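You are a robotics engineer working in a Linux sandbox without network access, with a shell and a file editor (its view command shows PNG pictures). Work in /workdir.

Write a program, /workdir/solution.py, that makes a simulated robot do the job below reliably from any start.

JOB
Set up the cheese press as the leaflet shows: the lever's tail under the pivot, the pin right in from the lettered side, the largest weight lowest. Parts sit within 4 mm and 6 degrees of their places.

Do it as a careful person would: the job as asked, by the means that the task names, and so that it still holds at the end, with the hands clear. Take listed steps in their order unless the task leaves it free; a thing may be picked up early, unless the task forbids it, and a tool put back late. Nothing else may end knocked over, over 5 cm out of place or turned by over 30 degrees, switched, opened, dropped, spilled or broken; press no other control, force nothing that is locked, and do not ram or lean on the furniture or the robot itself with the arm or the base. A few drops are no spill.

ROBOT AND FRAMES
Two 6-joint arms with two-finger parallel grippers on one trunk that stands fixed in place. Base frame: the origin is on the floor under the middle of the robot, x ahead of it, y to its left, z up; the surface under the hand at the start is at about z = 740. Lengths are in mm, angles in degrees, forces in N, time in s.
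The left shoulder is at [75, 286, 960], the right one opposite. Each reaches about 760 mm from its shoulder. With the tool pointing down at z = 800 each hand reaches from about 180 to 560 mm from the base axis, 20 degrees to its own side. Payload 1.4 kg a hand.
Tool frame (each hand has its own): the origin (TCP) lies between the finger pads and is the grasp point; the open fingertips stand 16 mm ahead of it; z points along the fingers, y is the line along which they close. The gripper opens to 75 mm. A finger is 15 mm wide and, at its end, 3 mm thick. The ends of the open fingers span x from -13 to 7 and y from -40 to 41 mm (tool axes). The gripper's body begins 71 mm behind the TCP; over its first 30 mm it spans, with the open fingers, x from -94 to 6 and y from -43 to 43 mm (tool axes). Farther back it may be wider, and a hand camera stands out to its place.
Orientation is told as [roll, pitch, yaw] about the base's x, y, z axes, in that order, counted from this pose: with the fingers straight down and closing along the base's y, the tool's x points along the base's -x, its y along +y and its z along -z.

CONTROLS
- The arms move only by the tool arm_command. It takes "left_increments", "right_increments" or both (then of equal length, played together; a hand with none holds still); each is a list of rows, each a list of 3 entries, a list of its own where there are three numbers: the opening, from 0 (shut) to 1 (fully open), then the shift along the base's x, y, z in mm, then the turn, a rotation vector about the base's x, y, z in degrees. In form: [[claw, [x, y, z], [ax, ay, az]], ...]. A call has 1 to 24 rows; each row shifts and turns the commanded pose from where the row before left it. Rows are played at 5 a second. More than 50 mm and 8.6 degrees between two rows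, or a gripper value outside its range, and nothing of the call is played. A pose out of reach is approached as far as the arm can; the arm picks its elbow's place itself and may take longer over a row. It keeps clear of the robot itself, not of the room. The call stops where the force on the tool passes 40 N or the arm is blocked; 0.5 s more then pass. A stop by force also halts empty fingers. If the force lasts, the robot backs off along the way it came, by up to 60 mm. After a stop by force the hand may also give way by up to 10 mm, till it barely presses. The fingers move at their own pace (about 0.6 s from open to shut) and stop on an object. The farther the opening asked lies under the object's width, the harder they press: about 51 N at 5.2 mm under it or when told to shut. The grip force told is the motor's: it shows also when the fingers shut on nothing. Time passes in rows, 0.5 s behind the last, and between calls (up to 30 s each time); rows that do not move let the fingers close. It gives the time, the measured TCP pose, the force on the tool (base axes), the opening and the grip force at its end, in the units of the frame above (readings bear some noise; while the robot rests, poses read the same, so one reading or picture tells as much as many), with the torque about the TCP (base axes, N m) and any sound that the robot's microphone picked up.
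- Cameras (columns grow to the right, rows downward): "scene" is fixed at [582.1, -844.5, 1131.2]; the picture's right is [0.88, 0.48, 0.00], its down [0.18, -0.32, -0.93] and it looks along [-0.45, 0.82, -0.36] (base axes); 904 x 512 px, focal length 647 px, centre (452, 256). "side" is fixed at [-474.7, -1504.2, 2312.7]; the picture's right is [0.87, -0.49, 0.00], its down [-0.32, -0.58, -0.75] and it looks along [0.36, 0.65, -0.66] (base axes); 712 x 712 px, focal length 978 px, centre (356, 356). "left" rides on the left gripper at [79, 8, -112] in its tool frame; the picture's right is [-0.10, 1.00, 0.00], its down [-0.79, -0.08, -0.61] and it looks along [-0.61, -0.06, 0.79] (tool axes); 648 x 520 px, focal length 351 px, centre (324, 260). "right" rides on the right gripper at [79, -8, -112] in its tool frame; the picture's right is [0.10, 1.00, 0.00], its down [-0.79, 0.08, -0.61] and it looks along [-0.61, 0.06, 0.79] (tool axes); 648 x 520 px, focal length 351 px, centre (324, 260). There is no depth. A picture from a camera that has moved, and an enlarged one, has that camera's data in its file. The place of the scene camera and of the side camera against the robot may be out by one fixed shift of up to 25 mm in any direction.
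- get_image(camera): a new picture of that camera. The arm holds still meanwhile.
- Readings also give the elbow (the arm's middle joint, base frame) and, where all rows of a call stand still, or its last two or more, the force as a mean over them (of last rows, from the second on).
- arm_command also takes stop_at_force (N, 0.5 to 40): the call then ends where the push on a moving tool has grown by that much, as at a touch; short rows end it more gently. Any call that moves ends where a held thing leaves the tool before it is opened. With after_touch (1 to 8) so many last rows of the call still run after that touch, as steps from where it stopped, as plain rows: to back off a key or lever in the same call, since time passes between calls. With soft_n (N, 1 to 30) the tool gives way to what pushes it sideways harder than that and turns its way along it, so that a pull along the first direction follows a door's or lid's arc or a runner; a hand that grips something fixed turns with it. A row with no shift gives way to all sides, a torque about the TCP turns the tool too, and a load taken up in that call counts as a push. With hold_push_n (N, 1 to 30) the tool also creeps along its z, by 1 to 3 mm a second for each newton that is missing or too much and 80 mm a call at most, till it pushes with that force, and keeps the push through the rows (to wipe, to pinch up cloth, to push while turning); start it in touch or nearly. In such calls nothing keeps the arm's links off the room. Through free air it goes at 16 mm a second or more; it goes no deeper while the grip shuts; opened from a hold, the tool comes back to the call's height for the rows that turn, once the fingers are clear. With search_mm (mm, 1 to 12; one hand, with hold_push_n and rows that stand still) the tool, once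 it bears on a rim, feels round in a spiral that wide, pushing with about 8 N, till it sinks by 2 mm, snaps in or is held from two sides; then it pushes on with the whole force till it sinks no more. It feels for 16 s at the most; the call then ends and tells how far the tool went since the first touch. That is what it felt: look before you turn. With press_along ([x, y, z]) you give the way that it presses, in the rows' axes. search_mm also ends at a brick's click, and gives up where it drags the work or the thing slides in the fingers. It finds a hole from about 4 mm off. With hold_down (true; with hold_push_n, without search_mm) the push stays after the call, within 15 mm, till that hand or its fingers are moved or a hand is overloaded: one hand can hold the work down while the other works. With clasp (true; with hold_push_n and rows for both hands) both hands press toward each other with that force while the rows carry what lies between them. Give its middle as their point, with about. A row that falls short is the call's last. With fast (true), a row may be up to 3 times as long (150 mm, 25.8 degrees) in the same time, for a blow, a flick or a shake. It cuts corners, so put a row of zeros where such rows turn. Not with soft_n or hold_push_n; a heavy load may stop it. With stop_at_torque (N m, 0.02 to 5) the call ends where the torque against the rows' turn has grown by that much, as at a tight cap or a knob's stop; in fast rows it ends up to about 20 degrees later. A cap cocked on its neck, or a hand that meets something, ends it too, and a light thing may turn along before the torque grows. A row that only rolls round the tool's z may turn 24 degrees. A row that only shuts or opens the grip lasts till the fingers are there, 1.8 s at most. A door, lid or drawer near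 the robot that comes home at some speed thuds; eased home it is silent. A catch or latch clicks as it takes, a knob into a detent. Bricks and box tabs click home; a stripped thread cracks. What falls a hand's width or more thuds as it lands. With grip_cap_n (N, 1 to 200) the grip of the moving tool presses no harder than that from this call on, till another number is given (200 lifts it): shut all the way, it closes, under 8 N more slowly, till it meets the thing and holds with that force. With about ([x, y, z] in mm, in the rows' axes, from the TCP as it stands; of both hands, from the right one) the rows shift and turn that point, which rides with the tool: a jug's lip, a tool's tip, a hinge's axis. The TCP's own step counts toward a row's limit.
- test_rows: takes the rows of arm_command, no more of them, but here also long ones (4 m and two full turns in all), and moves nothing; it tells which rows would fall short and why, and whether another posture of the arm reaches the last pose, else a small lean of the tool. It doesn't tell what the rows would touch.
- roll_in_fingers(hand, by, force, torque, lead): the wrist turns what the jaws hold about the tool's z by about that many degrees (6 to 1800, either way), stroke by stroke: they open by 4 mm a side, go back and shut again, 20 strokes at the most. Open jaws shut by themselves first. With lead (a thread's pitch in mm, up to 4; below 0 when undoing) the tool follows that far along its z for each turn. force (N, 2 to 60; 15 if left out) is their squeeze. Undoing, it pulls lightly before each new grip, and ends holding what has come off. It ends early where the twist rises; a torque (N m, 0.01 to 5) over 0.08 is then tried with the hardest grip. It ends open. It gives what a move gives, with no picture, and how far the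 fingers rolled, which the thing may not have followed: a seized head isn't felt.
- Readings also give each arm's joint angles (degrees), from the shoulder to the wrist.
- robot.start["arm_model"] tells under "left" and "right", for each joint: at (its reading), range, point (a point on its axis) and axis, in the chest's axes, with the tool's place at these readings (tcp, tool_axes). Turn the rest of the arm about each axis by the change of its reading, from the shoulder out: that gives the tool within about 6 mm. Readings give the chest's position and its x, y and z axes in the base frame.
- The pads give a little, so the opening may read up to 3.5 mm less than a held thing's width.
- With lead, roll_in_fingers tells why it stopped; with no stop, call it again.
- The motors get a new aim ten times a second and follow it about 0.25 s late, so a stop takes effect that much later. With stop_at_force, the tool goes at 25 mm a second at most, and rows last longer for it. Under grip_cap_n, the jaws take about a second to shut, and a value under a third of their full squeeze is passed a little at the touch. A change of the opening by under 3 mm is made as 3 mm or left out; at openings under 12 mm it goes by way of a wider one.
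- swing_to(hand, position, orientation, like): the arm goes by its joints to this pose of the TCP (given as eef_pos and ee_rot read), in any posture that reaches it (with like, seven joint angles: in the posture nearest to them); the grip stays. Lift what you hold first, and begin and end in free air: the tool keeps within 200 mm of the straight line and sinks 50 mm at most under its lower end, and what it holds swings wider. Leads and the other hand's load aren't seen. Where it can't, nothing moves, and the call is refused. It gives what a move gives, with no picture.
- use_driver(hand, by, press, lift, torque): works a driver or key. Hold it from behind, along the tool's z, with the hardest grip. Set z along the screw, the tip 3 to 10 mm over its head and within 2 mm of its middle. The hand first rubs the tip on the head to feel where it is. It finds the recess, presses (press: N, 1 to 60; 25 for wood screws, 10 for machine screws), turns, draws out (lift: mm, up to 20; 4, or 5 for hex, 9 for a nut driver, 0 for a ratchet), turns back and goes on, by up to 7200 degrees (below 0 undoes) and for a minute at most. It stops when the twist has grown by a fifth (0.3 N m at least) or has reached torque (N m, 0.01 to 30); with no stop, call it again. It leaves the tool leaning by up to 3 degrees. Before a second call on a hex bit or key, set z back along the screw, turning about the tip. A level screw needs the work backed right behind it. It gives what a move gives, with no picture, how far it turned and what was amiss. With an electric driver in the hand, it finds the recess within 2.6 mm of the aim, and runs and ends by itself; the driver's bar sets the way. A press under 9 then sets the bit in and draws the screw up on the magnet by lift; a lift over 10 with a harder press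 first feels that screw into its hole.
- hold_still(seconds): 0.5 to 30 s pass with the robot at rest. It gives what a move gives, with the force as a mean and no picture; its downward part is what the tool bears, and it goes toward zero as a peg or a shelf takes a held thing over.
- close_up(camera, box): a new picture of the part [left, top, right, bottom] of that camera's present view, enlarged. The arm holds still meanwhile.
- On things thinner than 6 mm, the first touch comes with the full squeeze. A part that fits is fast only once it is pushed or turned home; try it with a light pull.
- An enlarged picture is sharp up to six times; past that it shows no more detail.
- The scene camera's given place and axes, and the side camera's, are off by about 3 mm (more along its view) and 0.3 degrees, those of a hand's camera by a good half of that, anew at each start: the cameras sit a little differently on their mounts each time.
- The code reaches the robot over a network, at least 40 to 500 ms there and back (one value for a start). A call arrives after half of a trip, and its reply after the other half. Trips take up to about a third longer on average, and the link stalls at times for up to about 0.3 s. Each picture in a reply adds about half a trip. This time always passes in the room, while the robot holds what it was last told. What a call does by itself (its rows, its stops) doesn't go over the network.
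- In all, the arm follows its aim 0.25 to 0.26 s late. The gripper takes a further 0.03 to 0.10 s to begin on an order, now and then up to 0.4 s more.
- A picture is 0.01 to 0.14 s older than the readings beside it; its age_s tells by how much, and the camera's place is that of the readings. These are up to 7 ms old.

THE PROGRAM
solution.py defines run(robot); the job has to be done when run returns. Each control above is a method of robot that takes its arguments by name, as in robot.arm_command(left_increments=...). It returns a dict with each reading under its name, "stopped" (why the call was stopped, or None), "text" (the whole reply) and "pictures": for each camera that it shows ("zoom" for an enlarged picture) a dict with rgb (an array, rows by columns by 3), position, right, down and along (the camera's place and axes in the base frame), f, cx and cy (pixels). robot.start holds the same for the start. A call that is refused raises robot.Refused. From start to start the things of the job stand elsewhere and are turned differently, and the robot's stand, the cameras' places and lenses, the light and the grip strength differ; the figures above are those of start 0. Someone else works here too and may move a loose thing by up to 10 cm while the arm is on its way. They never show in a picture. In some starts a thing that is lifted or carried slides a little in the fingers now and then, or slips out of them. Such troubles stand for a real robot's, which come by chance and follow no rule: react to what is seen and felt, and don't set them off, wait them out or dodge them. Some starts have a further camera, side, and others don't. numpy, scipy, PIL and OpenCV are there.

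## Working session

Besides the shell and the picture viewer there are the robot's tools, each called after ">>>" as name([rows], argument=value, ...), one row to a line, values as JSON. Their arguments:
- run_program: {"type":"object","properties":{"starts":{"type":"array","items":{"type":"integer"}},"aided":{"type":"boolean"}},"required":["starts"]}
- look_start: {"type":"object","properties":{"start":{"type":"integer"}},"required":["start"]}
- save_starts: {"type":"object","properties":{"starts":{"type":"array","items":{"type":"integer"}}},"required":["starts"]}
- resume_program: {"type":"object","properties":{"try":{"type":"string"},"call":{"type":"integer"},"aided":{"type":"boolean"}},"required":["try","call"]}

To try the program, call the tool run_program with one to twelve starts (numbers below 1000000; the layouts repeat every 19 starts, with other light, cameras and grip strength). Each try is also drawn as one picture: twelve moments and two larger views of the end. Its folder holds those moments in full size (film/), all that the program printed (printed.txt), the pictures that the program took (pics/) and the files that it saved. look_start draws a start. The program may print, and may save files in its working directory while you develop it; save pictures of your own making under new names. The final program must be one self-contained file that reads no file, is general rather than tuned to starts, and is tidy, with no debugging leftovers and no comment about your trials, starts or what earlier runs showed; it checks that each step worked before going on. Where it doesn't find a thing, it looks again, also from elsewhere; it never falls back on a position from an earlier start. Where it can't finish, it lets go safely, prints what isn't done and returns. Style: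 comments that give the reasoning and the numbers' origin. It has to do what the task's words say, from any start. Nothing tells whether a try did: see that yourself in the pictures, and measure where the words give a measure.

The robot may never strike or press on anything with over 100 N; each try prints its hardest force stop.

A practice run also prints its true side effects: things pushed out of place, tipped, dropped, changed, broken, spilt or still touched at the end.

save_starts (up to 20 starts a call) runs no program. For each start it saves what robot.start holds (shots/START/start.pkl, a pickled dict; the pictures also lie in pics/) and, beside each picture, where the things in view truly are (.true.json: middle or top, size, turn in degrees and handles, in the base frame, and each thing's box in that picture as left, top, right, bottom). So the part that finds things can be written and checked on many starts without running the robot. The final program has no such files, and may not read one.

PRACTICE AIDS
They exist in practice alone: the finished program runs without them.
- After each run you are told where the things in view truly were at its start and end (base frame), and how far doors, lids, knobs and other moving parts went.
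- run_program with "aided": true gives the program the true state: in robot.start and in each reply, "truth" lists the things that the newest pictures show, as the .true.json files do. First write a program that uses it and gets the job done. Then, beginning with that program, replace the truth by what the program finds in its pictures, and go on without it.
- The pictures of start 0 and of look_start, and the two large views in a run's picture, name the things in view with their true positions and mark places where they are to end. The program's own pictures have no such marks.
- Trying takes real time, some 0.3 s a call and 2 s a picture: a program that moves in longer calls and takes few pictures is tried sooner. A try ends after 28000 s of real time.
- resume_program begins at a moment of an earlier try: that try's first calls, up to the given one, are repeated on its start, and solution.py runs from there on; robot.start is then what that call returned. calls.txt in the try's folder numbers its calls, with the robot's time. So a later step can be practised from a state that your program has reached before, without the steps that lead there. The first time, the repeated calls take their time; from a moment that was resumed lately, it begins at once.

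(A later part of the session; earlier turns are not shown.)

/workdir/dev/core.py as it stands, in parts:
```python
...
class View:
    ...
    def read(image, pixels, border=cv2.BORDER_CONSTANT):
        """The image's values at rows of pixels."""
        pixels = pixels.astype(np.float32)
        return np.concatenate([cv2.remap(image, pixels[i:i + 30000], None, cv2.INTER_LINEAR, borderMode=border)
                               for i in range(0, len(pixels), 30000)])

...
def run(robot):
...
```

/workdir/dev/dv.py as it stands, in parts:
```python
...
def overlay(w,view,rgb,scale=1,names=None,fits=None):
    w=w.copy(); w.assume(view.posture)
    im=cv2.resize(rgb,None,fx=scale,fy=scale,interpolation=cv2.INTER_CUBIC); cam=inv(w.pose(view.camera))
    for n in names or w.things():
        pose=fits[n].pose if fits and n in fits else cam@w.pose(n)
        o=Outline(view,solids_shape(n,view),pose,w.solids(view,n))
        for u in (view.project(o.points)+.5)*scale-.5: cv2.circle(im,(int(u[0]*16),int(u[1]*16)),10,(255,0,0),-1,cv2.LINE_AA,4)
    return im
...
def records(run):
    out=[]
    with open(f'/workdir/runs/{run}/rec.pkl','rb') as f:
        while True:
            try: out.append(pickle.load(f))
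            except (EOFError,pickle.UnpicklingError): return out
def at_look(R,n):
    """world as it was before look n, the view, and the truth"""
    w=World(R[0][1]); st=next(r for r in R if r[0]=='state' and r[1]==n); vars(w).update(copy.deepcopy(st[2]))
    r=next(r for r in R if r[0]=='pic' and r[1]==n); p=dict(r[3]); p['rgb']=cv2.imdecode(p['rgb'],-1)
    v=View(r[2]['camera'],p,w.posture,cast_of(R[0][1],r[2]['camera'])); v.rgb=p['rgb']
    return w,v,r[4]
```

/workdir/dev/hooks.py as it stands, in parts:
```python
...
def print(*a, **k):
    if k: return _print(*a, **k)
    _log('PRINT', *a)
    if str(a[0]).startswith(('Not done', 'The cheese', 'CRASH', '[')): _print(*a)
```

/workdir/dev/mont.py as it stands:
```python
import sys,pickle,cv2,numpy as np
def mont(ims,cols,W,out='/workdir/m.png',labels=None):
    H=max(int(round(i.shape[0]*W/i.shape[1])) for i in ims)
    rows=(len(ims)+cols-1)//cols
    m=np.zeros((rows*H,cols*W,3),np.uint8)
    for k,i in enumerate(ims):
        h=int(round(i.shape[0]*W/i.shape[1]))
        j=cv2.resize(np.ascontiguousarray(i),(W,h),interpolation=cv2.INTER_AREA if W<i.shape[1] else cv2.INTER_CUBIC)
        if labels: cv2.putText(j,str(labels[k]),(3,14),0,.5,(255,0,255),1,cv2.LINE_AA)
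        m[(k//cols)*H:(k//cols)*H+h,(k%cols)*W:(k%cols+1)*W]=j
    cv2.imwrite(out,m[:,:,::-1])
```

```bash
cd /workdir; sed -n 195,300p runs/038_start3057/log.txt | cut -c1-230
```

```text
1538 461.4 c221 look#102 l leftB:0.93 lever:0.76 leafl:0.94 base:0.67
1541 463.7 c223 look#103 l leftB:0.93 lever:0.78 leafl:0.94 base:0.64
1545 467.5 c225  grip 0 -> 15.4
1555 471.4 c227 look#104 l leftB:0.95 lever:0.83 leafl:0.87 base:0.57
1555 471.4 c227 == bring lever
1555 471.4 c227 PLAN lever left cost 1.1 home pad [39.9 -0.3 19.7] lean 30
1571 479.8 c230 look#105 l plung:0.67 rightB:0.88 lever:0.64 leafl:0.90 base:0.96 pin:0.61 holde:0.80 large:0.83 mold:0.85 mediu:0.80 small:0.69 follo:0.61
1580 484.3 c232 look#106 l lever:0.80 rightB:0.88 leafl:0.92 base:0.95 pin:0.67 holde:0.83 large:0.81 plung:0.00!
1583 484.3 c233 zoom#107 l lever:0.86 rightB:0.87 leafl:0.90 base:0.95 pin:0.71 holde:0.84 large:0.84 plung:0.89
1588 488.2 c235 look#108 l rightB:0.88 lever:0.85 leafl:0.91 base:0.95 plung:0.86 holde:0.84 pin:0.63 large:0.84
1591 488.2 c236 zoom#109 l rightB:0.89 lever:0.87 leafl:0.90 base:0.96 plung:0.84 holde:0.82 pin:0.64 large:0.83
1591 488.2 c236    step f was [  0.8  -0.6 -11.3] miss [ 5.   1.9  5.6  0.8 -2.7  0.4] ex 0.3 lead [ 3.  -4.3  5.6] true [ 33.2  -1.3 165. ] est-true [-2.3 -0.6  3.3] F [7.3, -8.2, 1.3]
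1597 492.4 c238 look#110 l rightB:0.89 leafl:0.90 lever:0.83 base:0.95 plung:0.92 pin:0.61 holde:0.86 large:0.80
1600 492.4 c239 zoom#111 l rightB:0.88 lever:0.84 leafl:0.90 base:0.95 plung:0.93 pin:0.68 holde:0.86 large:0.86
1600 492.4 c239    step f was [4.9 2.  5.6] miss [ 0.1 -0.3  5.5 -0.4 -0.3  0.6] ex -1.7 lead [ 2.4 -4.   5.5] true [ 36.5   0.1 169. ] est-true [-0.8  0.2  0.8] F [4.4, -2.6, -1.2]
1605 495.9 c241 look#112 l rightB:0.88 leafl:0.90 lever:0.82 base:0.95 pin:0.49! holde:0.85 large:0.81 plung:0.92
1608 495.9 c242 zoom#113 l rightB:0.87 lever:0.85 leafl:0.90 base:0.95 pin:0.66 holde:0.86 large:0.86 plung:0.93
1608 495.9 c242    step f was [ 0.1 -0.3  0.5] miss [-0.  -0.2  0.4 -0.4 -0.3  0.6] ex -1.6 lead [-0.1  0.   4.5] true [ 36.5   0.1 169. ] est-true [-0.7  0.1  0.8] F [7.5, -7.6, 0.5]
1611 495.9 c243 zoom#114 s base:0.69 leftB:0.74 pan:0.84 lever:0.75 plung:0.70 leafl:0.91 mold:0.76 plate:0.76 follo:0.65
1611 495.9 c243    glanced true [ 36.5   0.1 169. ] est-true [ 0.5 -0.2  0.9]
1617 500.1 c245 look#115 l rightB:0.88 lever:0.83 leafl:0.91 base:0.95 plung:0.91 pin:0.58 holde:0.83 large:0.82
1620 500.1 c246 zoom#116 l rightB:0.88 lever:0.84 leafl:0.90 base:0.95 plung:0.88 pin:0.67 holde:0.85 large:0.83
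1620 500.1 c246    step f was [-1.1  0.1 -3.2] miss [-1.   0.4 -0.2 -0.3 -0.2  0.4] ex -0.4 lead [0.2 0.7 4.3] true [ 36.3  -0.9 166. ] est-true [0.5 0.6 1. ] F [6.6, -7.7, -0.1]
1627 504.0 c248 look#117 l rightB:0.89 lever:0.82 leafl:0.90 base:0.95 plung:0.81 pin:0.57 large:0.82 holde:0.84
1636 504.0 c249 zoom#118 l rightB:0.88 lever:0.82 leafl:0.90 base:0.96 plung:0.91 pin:0.69 holde:0.86 large:0.85
1636 504.0 c249    step T was [-1.   0.4 -8.6] miss [-1.3  0.8 -6.  -0.3 -0.9 -0.1] ex 3.6 lead [ 0.4  1.1 -1.7] true [ 37.5  -1.  162. ] est-true [-0.4  0.5  1.9] F [5.4, -4.6, 3.8]
1645 507.9 c251 look#119 l rightB:0.88 leafl:0.90 lever:0.82 base:0.95 plung:0.91 pin:0.58 large:0.82 holde:0.86
1651 507.9 c252 zoom#120 l rightB:0.88 lever:0.83 leafl:0.90 base:0.95 plung:0.91 pin:0.68 large:0.83 holde:0.85 mediu:0.00!
1651 507.9 c252    step T was [-0.8  0.9 -6. ] miss [-0.9  0.5 -6.1 -0.3 -0.9  0.3] ex 3.7 lead [ 0.6  1.8 -4.7] true [ 37.5  -1.  162. ] est-true [-0.3  0.9  2. ] F [5.0, -6.2, 5.6]
1661 512.1 c254 look#121 l rightB:0.87 leafl:0.90 lever:0.79 base:0.94 plung:0.91 pin:0.64 large:0.82 holde:0.86 mediu:0.00!
1667 512.1 c255 zoom#122 l rightB:0.89 lever:0.80 leafl:0.90 base:0.95 plung:0.89 pin:0.67 large:0.84 holde:0.87 mediu:0.86
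1667 512.1 c255    step T was [-1.1  0.7 -6. ] miss [-1.1  0.  -6.  -0.2 -0.8  0.2] ex 3.6 lead [ 0.2  2.5 -7.7] true [ 37.7   0.  162. ] est-true [-0.6  0.8  2. ] F [1.7, -2.9, 5.1]
1667 512.1 c255 FAIL in bring the lever has slid in the fingers
1667 512.1 c255 PRINT lever: the lever has slid in the fingers
1667 512.1 c255    retreat 4 1
1677 516.4 c257 look#123 l rightB:0.89 lever:0.75 leafl:0.90 base:0.95 pin:0.64 large:0.82 holde:0.85 plung:0.91 mediu:0.79
1681 516.4 c258 zoom#124 l rightB:0.88 lever:0.77 leafl:0.90 base:0.95 plung:0.92 pin:0.59 large:0.83 holde:0.85 mediu:0.82
1681 516.4 c258    step b was [-1.   0.6  5.9] miss [-0.3 -0.4  4.9 -0.2 -1.4  0.5] ex -1.0 lead [-0.6 -0.2  4.9] true [ 37.1   2.2 163. ] est-true [-0.7 -0.2  1.7] F [-1.5, 1.2, -1.3]
1688 520.4 c260 look#125 l rightB:0.88 lever:0.77 leafl:0.90 base:0.95 pin:0.64 plung:0.89 large:0.82 holde:0.86 mediu:0.80
1693 520.4 c261 zoom#126 l rightB:0.89 lever:0.80 leafl:0.90 base:0.96 plung:0.92 pin:0.62 large:0.86 holde:0.88 mediu:0.81
1693 520.4 c261    step b was [-0.7  0.2  4.9] miss [ 2.5  0.4  3.2 -0.1 -1.   0.4] ex -1.4 lead [ 0.3 -2.8  8. ] true [ 33.2   2.1 165. ] est-true [-0.1 -0.1  1.8] F [5.0, -5.7, 0.1]
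1703 524.5 c263 look#127 l rightB:0.88 lever:0.76 leafl:0.91 base:0.95 plung:0.90 pin:0.60 large:0.82 holde:0.83 mediu:0.78
1706 524.5 c264 zoom#128 l lever:0.75 rightB:0.88 leafl:0.90 base:0.95 pin:0.63 large:0.82 plung:0.92 holde:0.84 mediu:0.80
1706 524.5 c264    step b was [2.3 0.3 3.2] miss [ 2.4  0.2  0.9 -0.  -0.3 -0. ] ex -1.7 lead [ 0.8 -4.7  9. ] true [ 33.4   2.2 169. ] est-true [-0.5  0.5  0.5] F [4.6, -5.0, -1.9]
1713 528.6 c266 look#129 l lever:0.78 rightB:0.88 leafl:0.91 base:0.95 pin:0.64 large:0.82 mediu:0.80 holde:0.82
1716 528.6 c267 zoom#130 l rightB:0.88 lever:0.78 leafl:0.91 base:0.95 pin:0.65 large:0.84 mediu:0.85 holde:0.81
1716 528.6 c267    step b was [2.  0.3 6. ] miss [-3.9 -3.2 -4.5 -0.8  1.4 -0.8] ex 1.5 lead [-3.3 -1.   4.5] true [ 38.1   5.4 181. ] est-true [0.6 0.9 0. ] F [-4.9, 4.1, -4.0]
1728 534.8 c269 look#131 l rightB:0.89 lever:0.84 leafl:0.93 pin:0.68 large:0.84 base:0.94 holde:0.83
1728 534.8 c269 == bring lever
1728 534.8 c269 PLAN lever left cost 3.8 home pad [40.  -0.4 21.8] lean 36
1735 537.1 c271 look#132 l rightB:0.88 lever:0.84 leafl:0.92 pin:0.63 large:0.83 base:0.93 holde:0.82
1744 540.2 c273 look#133 l rightB:0.88 leafl:0.90 lever:0.77 base:0.95 pin:0.51 large:0.83 plung:0.93 holde:0.84 mediu:0.78
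1749 540.2 c274 zoom#134 l rightB:0.87 lever:0.78 leafl:0.90 base:0.95 plung:0.93 pin:0.63 large:0.84 holde:0.82 mediu:0.81
1760 544.5 c276 look#135 l rightB:0.88 leafl:0.90 lever:0.76 base:0.95 plung:0.92 pin:0.62 large:0.81 holde:0.83 mediu:0.78
1764 544.5 c277 zoom#136 l rightB:0.88 lever:0.78 leafl:0.91 base:0.95 plung:0.94 pin:0.70 large:0.85 holde:0.87 mediu:0.82
1764 544.5 c277    step f was [ 4.4  1.5 -6.1] miss [ 1.6  2.   1.3  0.6 -0.5  0.1] ex -1.3 lead [ 2.  -0.7  1.3] true [ 35.1   1.7 172. ] est-true [-1.  -0.8  2.1] F [6.4, -4.9, 1.1]
1771 548.6 c279 look#137 l rightB:0.89 lever:0.76 leafl:0.91 base:0.95 plung:0.94 pin:0.60 large:0.80 holde:0.83 mediu:0.80
1775 548.6 c280 zoom#138 l rightB:0.88 lever:0.77 leafl:0.91 base:0.95 plung:0.94 pin:0.66 large:0.85 holde:0.84 mediu:0.79
1775 548.6 c280    step f was [ 1.4  1.9 -3.7] miss [ 0.8  1.3 -3.7  0.4 -0.3  0.3] ex 1.2 lead [ 1.  -0.3 -2.5] true [ 36.1   1.5 173. ] est-true [-1.4 -0.   1.2] F [-1.7, 2.4, -1.3]
1786 552.6 c282 look#139 l rightB:0.88 leafl:0.90 lever:0.75 base:0.95 pin:0.61 large:0.80 holde:0.84 plung:0.93 mediu:0.80
1789 552.6 c283 zoom#140 l rightB:0.87 lever:0.77 leafl:0.91 base:0.95 pin:0.66 large:0.83 holde:0.86 plung:0.93 mediu:0.79
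1789 552.6 c283    step f was [ 0.8  1.4 -3.7] miss [-0.6 -0.5 -2.  -0.   0.1  0.5] ex -0.5 lead [-0.   0.4 -4.4] true [ 37.5   3.3 172. ] est-true [-1.4 -0.1  0.7] F [-3.5, 3.2, -0.9]
1792 552.6 c284 zoom#141 s base:0.69 leftB:0.75 pan:0.82 lever:0.66 leafl:0.90 plung:0.62 mold:0.79 plate:0.76 follo:0.64
1792 552.6 c284    glanced true [ 37.5   3.3 171. ] est-true [ 0.6 -0.5  1.8]
1799 557.0 c286 look#142 l rightB:0.88 leafl:0.90 lever:0.72 base:0.95 plung:0.88 pin:0.53 large:0.82 holde:0.82 mediu:0.76
1805 557.0 c287 zoom#143 l rightB:0.88 lever:0.76 leafl:0.91 base:0.96 pin:0.66 large:0.83 plung:0.87 holde:0.86 mediu:0.81
1805 557.0 c287    step f was [-2.3 -0.2 -5.9] miss [-0.6  0.4  1.8  0.2 -0.5  0.3] ex -0.4 lead [0.4 0.2 1.8] true [ 36.3   2.5 163. ] est-true [ 0.1 -0.4  1.9] F [5.4, -5.0, 4.1]
1817 561.1 c289 look#144 l rightB:0.89 lever:0.73 leafl:0.90 base:0.95 plung:0.94 pin:0.60 large:0.81 holde:0.84 mediu:0.80
1825 561.1 c290 zoom#145 l rightB:0.88 lever:0.76 leafl:0.91 base:0.95 pin:0.62 large:0.83 plung:0.93 holde:0.84 mediu:0.79
1825 561.1 c290    step T was [-0.7  0.1 -6.6] miss [-2.1 -0.7 -5.8 -0.2 -0.9 -0.4] ex 3.4 lead [-1.1  1.7 -4. ] true [ 38.4   3.1 162. ] est-true [-0.7  0.   1.8] F [3.2, -2.6, 5.1]
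1838 565.3 c292 look#146 l rightB:0.88 lever:0.73 leafl:0.90 base:0.94 plung:0.93 pin:0.61 large:0.83 holde:0.82 mediu:0.77
1847 565.3 c293 zoom#147 l rightB:0.86 lever:0.73 leafl:0.90 base:0.95 pin:0.54 large:0.82 plung:0.92 holde:0.83 mediu:0.81
1847 565.3 c293    step T was [-2.  -0.4 -5.8] miss [-2.6 -0.5 -5.6 -0.6 -1.3 -0.7] ex 3.2 lead [-1.9  3.7 -6.8] true [ 38.4   3.1 161. ] est-true [-0.   0.1  2.4] F [3.2, -3.6, 7.5]
1847 565.3 c293    retreat 4 2
1866 571.2 c296 look#148 l rightB:0.87 lever:0.73 leafl:0.91 base:0.95 pin:0.65 large:0.82 plung:0.88 holde:0.87 mediu:0.77
1872 571.2 c297 zoom#149 l rightB:0.88 lever:0.74 leafl:0.90 base:0.95 plung:0.89 pin:0.59 large:0.82 holde:0.85 mediu:0.79
1872 571.2 c297    step b was [-3.  -0.4  5.9] miss [ 1.8 -0.9  5.3 -0.3 -1.4 -0.2] ex -0.9 lead [-1.4 -0.4  1.5] true [ 34.5   3.8 162. ] est-true [-0.2 -0.2  2.4] F [5.8, -6.7, 0.0]
1879 575.5 c299 look#150 l rightB:0.89 lever:0.69 leafl:0.90 base:0.95 pin:0.64 large:0.83 plung:0.94 holde:0.85 mediu:0.75
1885 575.5 c300 zoom#151 l rightB:0.87 lever:0.66 leafl:0.90 base:0.95 pin:0.57 large:0.84 plung:0.93 holde:0.83 mediu:0.80
1885 575.5 c300    step b was [1.5 0.2 5.2] miss [ 0.8 -1.2  0.5 -0.4 -0.6  0.3] ex -0.6 lead [-2.6 -1.   2. ] true [ 34.7   4.8 168. ] est-true [0.2 0.1 1.6] F [5.6, -6.0, -0.8]
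1891 579.4 c302 look#152 l lever:0.69 rightB:0.88 leafl:0.90 base:0.95 pin:0.63 large:0.82 plung:0.94 holde:0.84 mediu:0.76
1897 579.4 c303 zoom#153 l rightB:0.88 lever:0.70 leafl:0.91 base:0.95 pin:0.61 large:0.84 plung:0.94 holde:0.84 mediu:0.80
1897 579.4 c303    step f was [ 0.8 -1.2  0.5] miss [ 0.9 -0.9  0.5 -0.3 -0.4  0.4] ex -0.9 lead [-0.4 -0.7  1.9] true [ 34.7   4.8 168. ] est-true [ 0.2 -0.2  1.8] F [5.5, -5.2, -0.9]
1900 579.4 c304 zoom#154 s base:0.69 leftB:0.73 pan:0.83 lever:0.54 leafl:0.88 plung:0.66 mold:0.83 plate:0.75 follo:0.67
1901 579.4 c304    glanced true [ 34.7   4.8 168. ] est-true [ 0.9 -0.6  1.8]
1906 584.3 c306 look#155 l lever:0.74 rightB:0.89 leafl:0.90 base:0.95 plung:0.91 pin:0.57 large:0.82 holde:0.84 mediu:0.81
1910 584.3 c307 zoom#156 l lever:0.72 rightB:0.87 leafl:0.90 plung:0.88 base:0.94 pin:0.60 large:0.82 holde:0.83 mediu:0.83
1910 584.3 c307    step f was [ 0.1 -0.8 -3.2] miss [ 1.9  0.6  0.3 -0.  -0.5  0.2] ex -0.2 lead [ 1.2 -1.7  2.3] true [ 32.4   3.2 165. ] est-true [ 1.4 -0.5  1.3] F [6.3, -5.0, 0.3]
1918 588.6 c309 look#157 l lever:0.72 rightB:0.88 leafl:0.90 plung:0.92 base:0.95 pin:0.55 large:0.83 holde:0.85
1923 588.6 c310 zoom#158 l rightB:0.86 lever:0.67 leafl:0.89 plung:0.87 base:0.95 pin:0.61 large:0.83 holde:0.85 mediu:0.85
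1923 588.6 c310    step T was [ 2.   0.2 -8.1] miss [ 0.5 -0.  -5.9 -0.1 -0.6  0.1] ex 3.5 lead [-0.1 -0.  -3.6] true [ 34.3   2.9 162. ] est-true [0.9 0.1 1.9] F [2.6, -2.7, 5.0]
1932 592.5 c312 look#159 l lever:0.73 rightB:0.89 leafl:0.90 plung:0.94 base:0.95 pin:0.55 large:0.81 holde:0.84 mediu:0.00!
1940 592.5 c313 zoom#160 l rightB:0.88 lever:0.75 leafl:0.91 plung:0.93 base:0.95 pin:0.60 large:0.82 holde:0.83 mediu:0.00!
1940 592.5 c313    step T was [ 1.1  0.1 -5.8] miss [-0.6  0.2 -5.7 -0.2 -1.4  0.3] ex 3.3 lead [-0.1  0.9 -6.5] true [ 36.5   3.5 161. ] est-true [ 0.4 -0.4  2.4] F [0.4, -0.8, 5.0]
1940 592.5 c313 FAIL in bring the lever has slid in the fingers
1940 592.5 c313 PRINT lever: the lever has slid in the fingers
1940 592.5 c313    retreat 4 1
1950 596.9 c315 look#161 l lever:0.73 rightB:0.87 leafl:0.89 base:0.95 pin:0.59 plung:0.95 large:0.82 holde:0.83
1958 596.9 c316 zoom#162 l rightB:0.88 lever:0.74 leafl:0.91 plung:0.94 base:0.94 pin:0.66 large:0.81 holde:0.86 mediu:0.84
1958 596.9 c316    step b was [0.9 0.7 2.8] miss [ 0.9  0.4  2.7 -0.1 -1.3  0.5] ex -0.4 lead [ 0.4 -0.5  2.7] true [ 36.7   4.4 162. ] est-true [ 0.2 -0.8  1.6] F [4.5, -4.1, 3.4]
1971 601.2 c318 look#163 l rightB:0.88 leafl:0.90 lever:0.73 pin:0.56 base:0.94 large:0.83 plung:0.94 holde:0.82 mediu:0.82
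1979 601.2 c319 zoom#164 l rightB:0.86! lever:0.70 leafl:0.89! plung:0.85 pin:0.58 base:0.92! large:0.80 holde:0.66 mediu:0.71
1979 601.2 c319    step b was [1.6 0.6 2.6] miss [ 1.1  0.3  2.9  0.1 -0.4  0.3] ex -0.6 lead [ 0.6 -1.1  5.6] true [ 38.1   5.4 163. ] est-true [-0.7 -1.   0.8] F [2.6, -2.8, 0.1]
1991 605.6 c321 look#165 l rightB:0.86 lever:0.73 leafl:0.89 base:0.94 pin:0.60 large:0.82 plung:0.93 mediu:0.78 holde:0.79
1999 605.6 c322 zoom#166 l rightB:0.88 lever:0.71 leafl:0.90 base:0.95 pin:0.61 large:0.83 plung:0.94 holde:0.80 mediu:0.83
1999 605.6 c322    step b was [1.5 0.3 2.7] miss [-0.4 -0.6  2.   0.1  0.1  0.7] ex -0.2 lead [-0.3 -0.5  7.6] true [ 38.1   5.4 164. ] est-true [1.1 0.2 0.8] F [2.3, -1.3, -1.4]
```

```bash
cd /workdir; cat dev/t92.py; cat dev/dv.py; grep -n "plunger" runs/038_start3057/log.txt | cut -c1-200 | head -30; sed -n 165,196p runs/038_start3057/log.txt | cut -c1-200; ls runs/038_start3057 runs/038_start3057/film
```

```text
"""t92.py RUN part n n n: crops round a part in these pictures, with the outline of the belief before"""
from dv import *
R=records(sys.argv[1]); name=sys.argv[2].replace('_',' '); ims=[]
for n in map(int,sys.argv[3:]):
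    w,v,T=at_look(R,n); w.assume(v.posture); f=w.fit(v,name); o=Outline(v,SHAPES[name],f.pose,w.solids(v,name))
    print(n,v.camera,'quality %.2f share %.2f'%(f.quality,f.share))
    c=v.project(apply(f.pose,SHAPES[name].middle)[None])[0]; r=int(1.5*SHAPES[name].radius*v.focal/norm(f.pose[:3,3]))
    k=330/(2*r); M=np.array([[k,0,165-k*c[0]],[0,k,165-k*c[1]]]); im=cv2.warpAffine(v.rgb,M,(330,330),flags=cv2.INTER_CUBIC); ov=im.copy()
    for u in v.project(o.points)@M[:,:2].T+M[:,2]: cv2.circle(ov,(int(u[0]*16),int(u[1]*16)),12,(255,0,0),-1,cv2.LINE_AA,4)
    col=cv2.warpAffine(np.float32(v.colour(name)),M,(330,330)); ims.append(np.vstack([im,ov,np.dstack([np.uint8(255*col.clip(0,1))]*3)]))
cv2.imwrite('/workdir/m.png',np.hstack(ims)[...,::-1])
from core import *
import pickle,time,sys
from mont import mont
NAMES={'cheese press base':'base','whey pan':'pan','draining plate':'plate','cheese mold':'mold','curd follower':'follower','forked plunger':'plunger','press lever':'lever','plunger pin':'pin','large iron weight':'large weight','medium iron weight':'medium weight','small iron weight':'small weight','cheese press leaflet':'leaflet'}
def truths(truth):
    P={}
    for t in truth:
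        n=NAMES.get(t['name'])
        if t['name'].endswith('parts board'): n='right board' if t['size'][2]>20 else 'left board'
        if n=='pin': P[n]=frame(t['centre'],[0,0,t['yaw']+90])@frame([-12,0,0])
        elif n=='leaflet': P[n]=frame(t['centre'],[0,0,t['yaw']+90])@frame([-96.5,0,-t['size'][2]/2])
        elif n: P[n]=frame(t['centre'],[0,0,t['yaw']])@frame([{'base':-50,'lever':-49}.get(n,0),0,-t['size'][2]/2])
    return P
def overlay(w,view,rgb,scale=1,names=None,fits=None):
    w=w.copy(); w.assume(view.posture)
    im=cv2.resize(rgb,None,fx=scale,fy=scale,interpolation=cv2.INTER_CUBIC); cam=inv(w.pose(view.camera))
    for n in names or w.things():
        pose=fits[n].pose if fits and n in fits else cam@w.pose(n)
        o=Outline(view,solids_shape(n,view),pose,w.solids(view,n))
        for u in (view.project(o.points)+.5)*scale-.5: cv2.circle(im,(int(u[0]*16),int(u[1]*16)),10,(255,0,0),-1,cv2.LINE_AA,4)
    return im
def load(path):
    L=pickle.load(open(path,'rb')); st=L[0][1]; w=World(st); V=[]; P=truths(st['truth'])
    for e in L:
        if e[0]=='pic':
            v=View(e[1],e[3],w.posture_of(e[4])); v.rgb=e[3]['rgb']; V.append(v)
    for e in L:
        if e[0]=='pic': P.update(truths(e[5]['truth']))
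    S={}
    for c in ('right','left','scene'):
        S[c]=View(c,st['pictures'][c],w.posture_of(st)); S[c].rgb=st['pictures'][c]['rgb']
    return w,V,S,P
def records(run):
    out=[]
    with open(f'/workdir/runs/{run}/rec.pkl','rb') as f:
        while True:
            try: out.append(pickle.load(f))
            except (EOFError,pickle.UnpicklingError): return out
def at_look(R,n):
    """world as it was before look n, the view, and the truth"""
    w=World(R[0][1]); st=next(r for r in R if r[0]=='state' and r[1]==n); vars(w).update(copy.deepcopy(st[2]))
    r=next(r for r in R if r[0]=='pic' and r[1]==n); p=dict(r[3]); p['rgb']=cv2.imdecode(p['rgb'],-1)
    v=View(r[2]['camera'],p,w.posture,cast_of(R[0][1],r[2]['camera'])); v.rgb=p['rgb']
    return w,v,r[4]
14: 631  55.9 c25 find plunger True (array([ 467.1, -353.7,  750.7]), 'tilt 0') [ 470. -355.  750.]
149:1312 359.5 c168 == take plunger
150:1313 359.5 c168 PLAN plunger right cost 0.1 home pad [ 0.   0.  56.2] lean 12
157:1347 384.4 c180 == bring plunger
158:1347 384.4 c180 PLAN plunger right cost 0.0 home pad [-0.9 -0.  54.8] lean 12
186:1506 436.4 c210    LEFT plunger true [ 1.2  0.3 88. ] est-true [ 0.  -0.3  0.3]
190:1514 440.3 c213    HOME plunger true [ 1.2  0.3 88. ] est-true [ 0.3 -0.5  0.5] turn [-0.1 -0.1  0.3]
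323:2098 643.9 c343    fault plunger 1.38 [ 1.8  2.9 -0.4] [ 0.3 -0.2  3.3]
324:2098 643.9 c343    fault plunger 1.38 [ 1.8  2.9 -0.4] [ 0.3 -0.2  3.3]
325:2098 643.9 c343 == take plunger
326:2099 643.9 c343 PLAN plunger right cost 0.1 home pad [ 0.   0.  56.2] lean 12
331:2142 679.8 c355 == push plunger 7
348:2244 702.7 c370    LEFT plunger true [ 1.4  1.3 88. ] est-true [ 0.4 -0.7  1.2]
352:2251 706.5 c373    HOME plunger true [ 1.4  1.3 88. ] est-true [ 0.9 -0.7  0.6] turn [ 0.  -0.2  0.6]
462:2663 867.3 c481    fault plunger 2.55 [-4.   4.2 -0.5] [-0.6  0.2 -2.4]
463:2663 867.3 c481    fault plunger 2.55 [-4.   4.2 -0.5] [-0.6  0.2 -2.4]
464:2663 867.3 c481 == take plunger
465:2669 867.3 c481 PLAN plunger right cost 0.1 home pad [ 0.   0.  56.2] lean 12
470:2699 893.5 c490 == push plunger 7
490:2787 917.1 c508    LEFT plunger true [-0.4  2.7 88. ] est-true [-0.1 -0.7  1.1]
494:2797 921.0 c511    fault plunger 0.86 [-1.2  1.7 -0. ] [ 0.  -0.2  0.1]
495:2798 921.0 c511    HOME plunger true [-0.4  2.7 88. ] est-true [ 0.4 -0.9  0.8] turn [ 0.  -0.2  0.1]
1418 410.6 c192 look#85 r plung:0.71 base:0.85 mold:0.73 plate:0.69 pan:0.89 follo:0.65 leftB:0.83 leafl:0.96 lever:0.71
1423 410.6 c193 zoom#86 r plung:0.75 mold:0.82 follo:0.74 base:0.95 pan:0.62 plate:0.77 leftB:0.56
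1423 410.6 c193    step f was [ 0.4  0.3 -6.7] miss [ 0.7 -0.1 -1.2  0.1  0.3 -0.4] ex -1.1 lead [-0.1 -0.6 -1.2] true [  0.2   0.5 119. ] est-true [-0.2 -0.4  1. ] F [1.6, 0.8, 0.0]
1427 410.6 c194 zoom#87 s plung:0.77 base:0.59 mold:0.80 follo:0.64 lever:0.84 leftB:0.76
1427 410.6 c194    glanced true [  0.2   0.5 119. ] est-true [-0.2 -0.6  0.8]
1433 415.5 c196 look#88 r plung:0.73 base:0.85 mold:0.69 plate:0.69 pan:0.89 follo:0.65 leftB:0.82 leafl:0.96 lever:0.69
1437 415.5 c197 zoom#89 r plung:0.76 mold:0.81 follo:0.75 base:0.94 pan:0.57 plate:0.81 leftB:0.61
1437 415.5 c197    step f was [ 0.6  0.  -4.6] miss [ 0.7 -0.1 -0.9 -0.1  0.4 -0.5] ex -0.1 lead [-0.  -0.5 -0.9] true [  0.2   0.5 116. ] est-true [-0.3 -0.5  0.1] F [0.9, 0.9, 1.0]
1445 419.8 c199 look#90 r plung:0.69 base:0.85 mold:0.69 plate:0.71 pan:0.88 follo:0.67 leafl:0.96 leftB:0.82 lever:0.58
1453 419.8 c200 zoom#91 r plung:0.74 mold:0.77 follo:0.75 base:0.94 pan:0.64 plate:0.76 leftB:0.60
1454 419.8 c200    step T was [ 1.1 -0.  -9.4] miss [ 0.9 -0.2 -0.1 -0.2  0.3 -0.5] ex -1.9 lead [-0.  -0.6 -0.1] true [  0.2   0.5 106. ] est-true [-0.1 -0.4  0.8] F [1.3, 1.6, 2.4]
1464 424.1 c202 look#92 r plung:0.72 mold:0.71 plate:0.70 base:0.87 pan:0.89 follo:0.65 leafl:0.96 leftB:0.83 lever:0.63
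1469 424.1 c203 zoom#93 r mold:0.77 plung:0.78 follo:0.76 base:0.94 plate:0.79 pan:0.66 leftB:0.59
1469 424.1 c203    step T was [ 0.9 -0.2 -6.5] miss [ 0.8 -0.1  0.  -0.3  0.2 -0.5] ex -1.9 lead [-0.  -1.1 -0.1] true [  0.2   0.5 100. ] est-true [ 0.  -0.4  0.4] F [-0.6, -0.2, 1.3]
1479 428.4 c205 look#94 r plung:0.73 mold:0.68 plate:0.67 base:0.88 pan:0.88 follo:0.66 leafl:0.96 leftB:0.82
1485 428.4 c206 zoom#95 r mold:0.70 plung:0.77 follo:0.77 base:0.94 pan:0.60 plate:0.79 leftB:0.59
1485 428.4 c206    step T was [ 0.8 -0.1 -6.3] miss [-0.   0.1 -0.1 -0.2  0.2 -0.4] ex -2.0 lead [ 0.1 -0.8 -0.3] true [ 1.2  0.3 94. ] est-true [-0.1 -0.5  0.2] F [-0.1, 0.1, 0.8]
1496 432.6 c208 look#96 r plung:0.76 mold:0.72 plate:0.73 base:0.88 pan:0.90 follo:0.69 leafl:0.96 leftB:0.84
1501 432.6 c209 zoom#97 r plung:0.76 base:0.87 mold:0.85 follo:0.75 leftB:0.67 pan:0.90
1501 432.6 c209    step T was [ 0.2  0.4 -6.5] miss [-0.1  0.4 -0.6 -0.3  0.1 -0.3] ex -0.9 lead [ 0.4 -0.7 -0.9] true [ 1.2  0.3 88. ] est-true [ 0.  -0.3  0.3] F [-2.7, -1.2, 2.0]
1506 436.4 c210  grip 46 -> 46.6
1506 436.4 c210    LEFT plunger true [ 1.2  0.3 88. ] est-true [ 0.  -0.3  0.3]
1512 440.3 c212 look#98 r base:0.75 plung:0.77 mold:0.69 pan:0.89 plate:0.69 leftB:0.83 follo:0.68 leafl:0.96 lever:0.74
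1514 440.3 c213 zoom#99 s base:0.66 plung:0.75 mold:0.80 leftB:0.67 follo:0.67 lever:0.84 pan:0.85 plate:0.67
1514 440.3 c213    glanced true [ 1.2  0.3 88. ] est-true [ 0.3 -0.5  0.5]
1514 440.3 c213    HOME plunger true [ 1.2  0.3 88. ] est-true [ 0.3 -0.5  0.5] turn [-0.1 -0.1  0.3]
1514 440.3 c213 == take lever
1516 440.3 c213 PLAN lever left cost 2.7 home pad [40.   0.  19.5] lean 30
1529 454.7 c217 look#100 l lever:0.77 leftB:0.93 leafl:0.87 base:0.58
1533 458.0 c219 look#101 l lever:0.76 leftB:0.94 leafl:0.93 base:0.58
1538 461.4 c221 look#102 l leftB:0.93 lever:0.76 leafl:0.94 base:0.67
1541 463.7 c223 look#103 l leftB:0.93 lever:0.78 leafl:0.94 base:0.64
runs/038_start3057:
calls.txt
film
film.png
log.txt
pics
printed.txt
rec.pkl
solution.py

runs/038_start3057/film:
00_0s.png
01_42s.png
02_91s.png
03_140s.png
04_178s.png
05_256s.png
06_323s.png
07_447s.png
08_553s.png
09_761s.png
10_891s.png
11_1009s.png
```

```bash
cd /workdir/dev; cat > t100.py <<'EOF'
"""t100.py RUN n n n: whole pictures with overlays"""
from dv import *
R=records(sys.argv[1]); ims=[]
for n in map(int,sys.argv[2:]):
    w,v,T=at_look(R,n); im=v.rgb
    if im.shape[1]!=648: im=cv2.resize(im,(648,int(648*im.shape[0]/im.shape[1]))); 
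    ov=overlay(w,v,v.rgb,1,[k for k in ('lever','plunger','base') if k in w.mean]); ov=cv2.resize(ov,im.shape[1::-1])
    pad=lambda a: np.vstack([a,np.zeros((520-len(a),648,3),np.uint8)])
    ims.append(np.vstack([pad(im),pad(ov)]))
cv2.imwrite('/workdir/m.png',np.hstack(ims)[...,::-1])
EOF
OMP_NUM_THREADS=1 python3 t100.py 038_start3057 120 141 160
```

```text
(no output)
```

View /workdir/m.png

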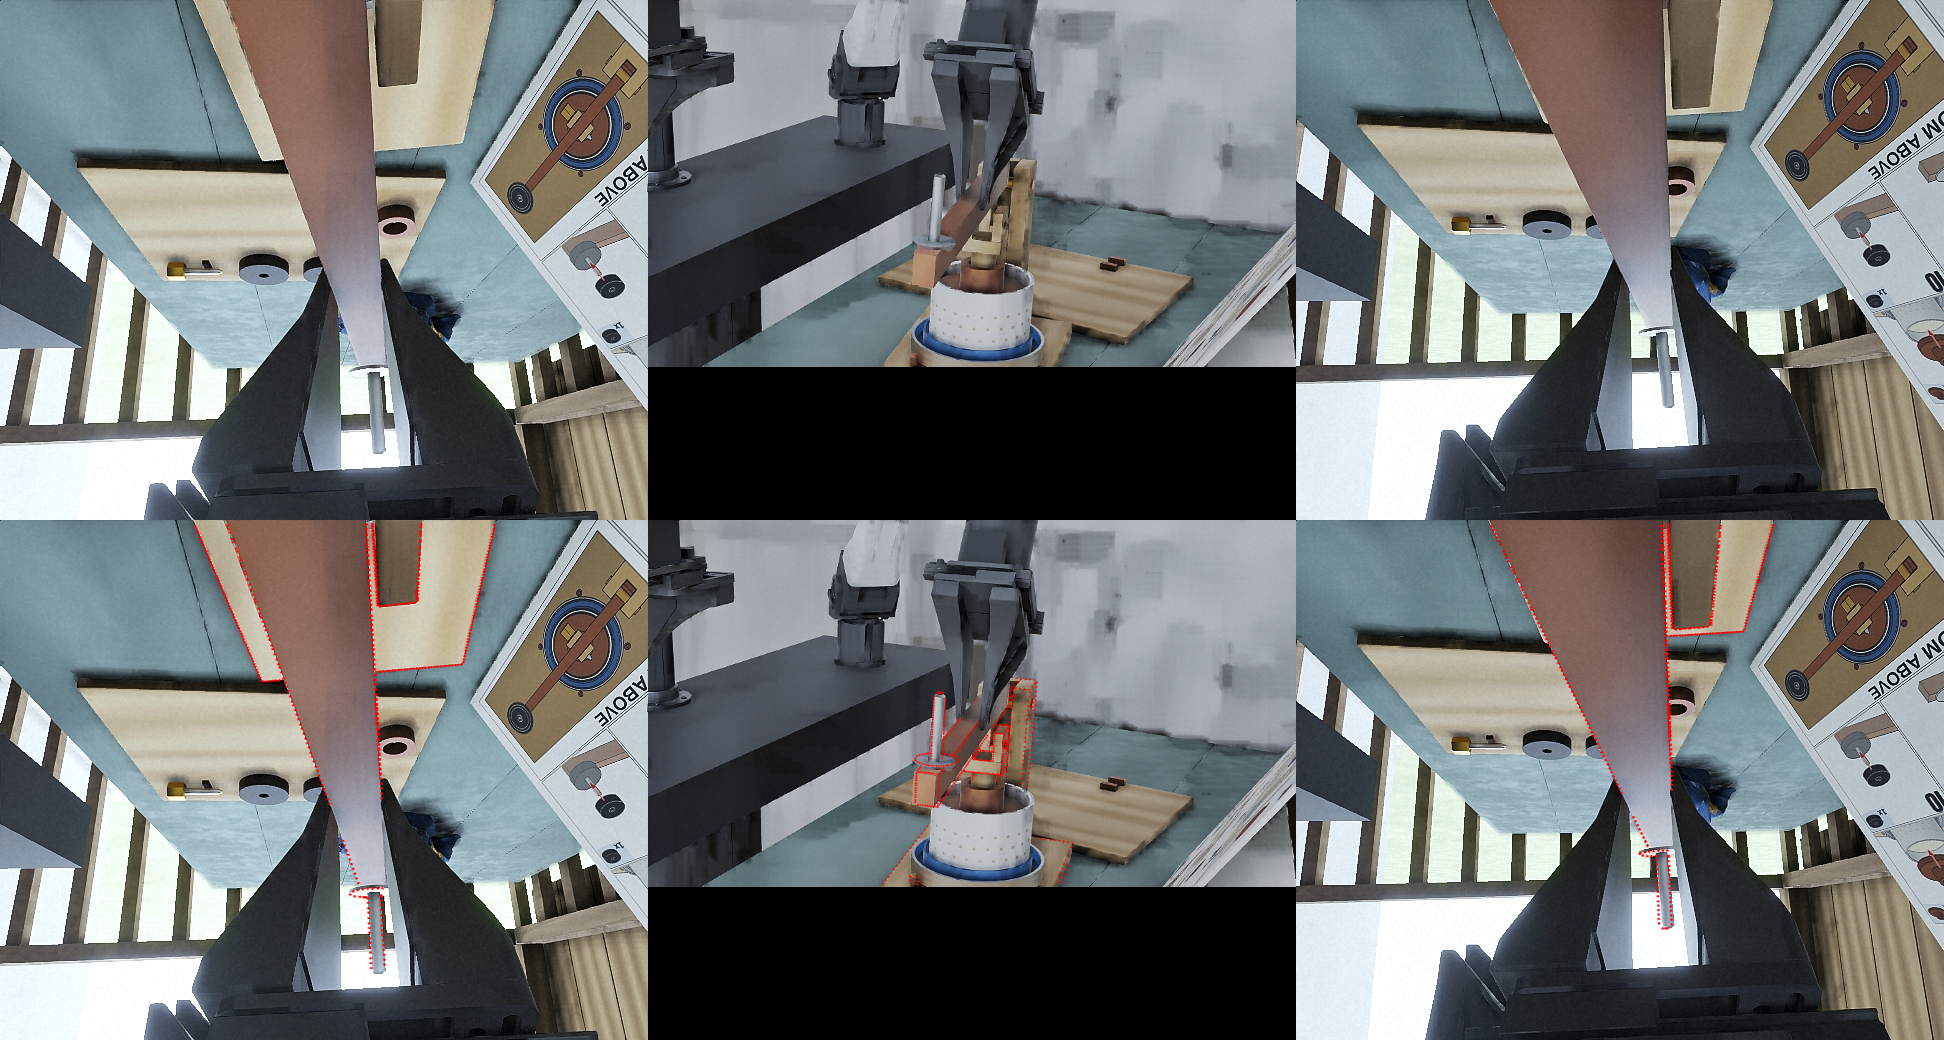

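```bash
cd /workdir; cat > dev/t101.py <<'EOF'
import glob,re,sys,os
part=sys.argv[1]
for f in sorted(glob.glob('/workdir/runs/0[23]*/log.txt')):
    L=open(f).read().splitlines(); run=f.split('/')[-2]; st=int(run.split('start')[1])
    idx=[i for i,l in enumerate(L) if '== take '+part in l]
    if not idx or int(run[:3])<int(sys.argv[2]): continue
    home=[i for i,l in enumerate(L) if 'HOME '+part in l]
    end=home[0] if home else len(L)
    seg=L[idx[0]:end]
    plan=[l for l in seg if 'PLAN '+part in l]
    print(st%19,run,plan[0].split('PLAN '+part)[1] if plan else None,'steps',sum(' step ' in l for l in seg),'retreats',sum('retreat' in l for l in seg),'takes',sum('== take' in l for l in seg),'' if home else 'NOHOME')
EOF
python3 dev/t101.py lever 26 | sort -n
```

```text
0 026_start209  left cost 10.1 home pad [100.    0.   19.8] lean 37 steps 52 retreats 5 takes 5 
0 028_start304  left cost 3.1 home pad [100.    0.   19.5] lean 30 steps 18 retreats 0 takes 3 
0 038_start1007  left cost 2.2 home pad [85.  0. 19.] lean 22 steps 23 retreats 1 takes 1 
0 038_start2014  left cost 0.9 home pad [70.  0. 19.] lean 22 steps 29 retreats 2 takes 2 
0 038_start3040  left cost 2.0 home pad [85.  0. 19.] lean 22 steps 30 retreats 2 takes 2 
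1 028_start305  left cost 2.8 home pad [40.   0.  19.5] lean 30 steps 35 retreats 3 takes 5 
2 026_start211  left cost 9.1 down [457.3 259.8 750. ] pad [40.   0.  16.8] lean -0 steps 2 retreats 0 takes 10 NOHOME
2 027_start211  left cost 22.7 down [548.2 253.2 764.9] pad [45.  -2.8 12. ] lean -0 steps 36 retreats 1 takes 4 
3 026_start212  left cost 9.2 down [424.5  65.  740. ] pad [55.   0.  18.2] lean 12 steps 18 retreats 0 takes 2 
4 038_start3044  left cost 8.1 down [368.6   9.8 762. ] pad [55.   0.  16.8] lean -0 steps 21 retreats 0 takes 2 
5 026_start214  left cost 1.8 home pad [40.  0. 19.] lean 22 steps 39 retreats 3 takes 4 
5 028_start309  left cost 2.3 home pad [40.  0. 19.] lean 22 steps 26 retreats 0 takes 4 
6 026_start215  left cost 7.4 down [428.6 378.6 750. ] pad [55.   0.  16.8] lean -0 steps 19 retreats 0 takes 3 
7 028_start311  left cost 0.9 home pad [40.  0. 19.] lean 22 steps 19 retreats 0 takes 2 
7 038_start3047  left cost 0.9 home pad [40.  0. 19.] lean 22 steps 17 retreats 0 takes 1 
8 026_start217  left cost 0.1 home pad [55.   0.  18.2] lean 12 steps 21 retreats 1 takes 2 
8 038_start3048  left cost 1.4 home pad [55.  0. 19.] lean 22 steps 15 retreats 0 takes 1 
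9 026_start218  left cost 2.9 home pad [40.   0.  19.5] lean 30 steps 22 retreats 0 takes 1 
10 026_start219  left cost 0.1 home pad [55.   0.  18.2] lean 12 steps 19 retreats 0 takes 1 
10 038_start3050  left cost 0.1 home pad [55.   0.  18.2] lean 12 steps 23 retreats 1 takes 1 
11 026_start220  left cost 8.6 down [315.8 222.  750. ] pad [40.   0.  18.2] lean 12 steps 40 retreats 3 takes 2 
11 038_start3051  left cost 7.7 down [318.6 -50.2 762. ] pad [55.   0.  18.2] lean 12 steps 21 retreats 0 takes 2 
12 026_start221  left cost 14.1 down [406.2 353.2 750. ] pad [40.   0.  16.8] lean -0 steps 19 retreats 0 takes 2 
12 028_start316  left cost 14.2 down [406.2 352.5 750. ] pad [40.   0.  16.8] lean -0 steps 55 retreats 4 takes 8 
12 038_start3052  left cost 13.7 down [407.  113.3 740. ] pad [55.   0.  18.2] lean 12 steps 23 retreats 0 takes 2 
14 028_start318  left cost 3.0 home pad [40.   0.  19.5] lean 30 steps 17 retreats 0 takes 2 
15 026_start224  left cost 9.8 down [403.6 211.8 750. ] pad [55.   0.  16.8] lean -0 steps 24 retreats 1 takes 3 
16 028_start320  left cost 5.2 home pad [40.   0.  19.5] lean 30 steps 30 retreats 2 takes 3 
16 038_start3056  left cost 4.7 home pad [40.   0.  19.5] lean 30 steps 18 retreats 0 takes 1 
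17 038_start3057  left cost 2.7 home pad [40.   0.  19.5] lean 30 steps 73 retreats 10 takes 5 NOHOME
18 026_start227  left cost 0.0 home pad [55.   0.  16.8] lean -0 steps 17 retreats 0 takes 1 
18 028_start322  left cost 0.0 home pad [55.   0.  16.8] lean -0 steps 40 retreats 3 takes 4 
18 038_start3058  left cost 0.0 home pad [55.   0.  16.8] lean -0 steps 15 retreats 0 takes 1 
```

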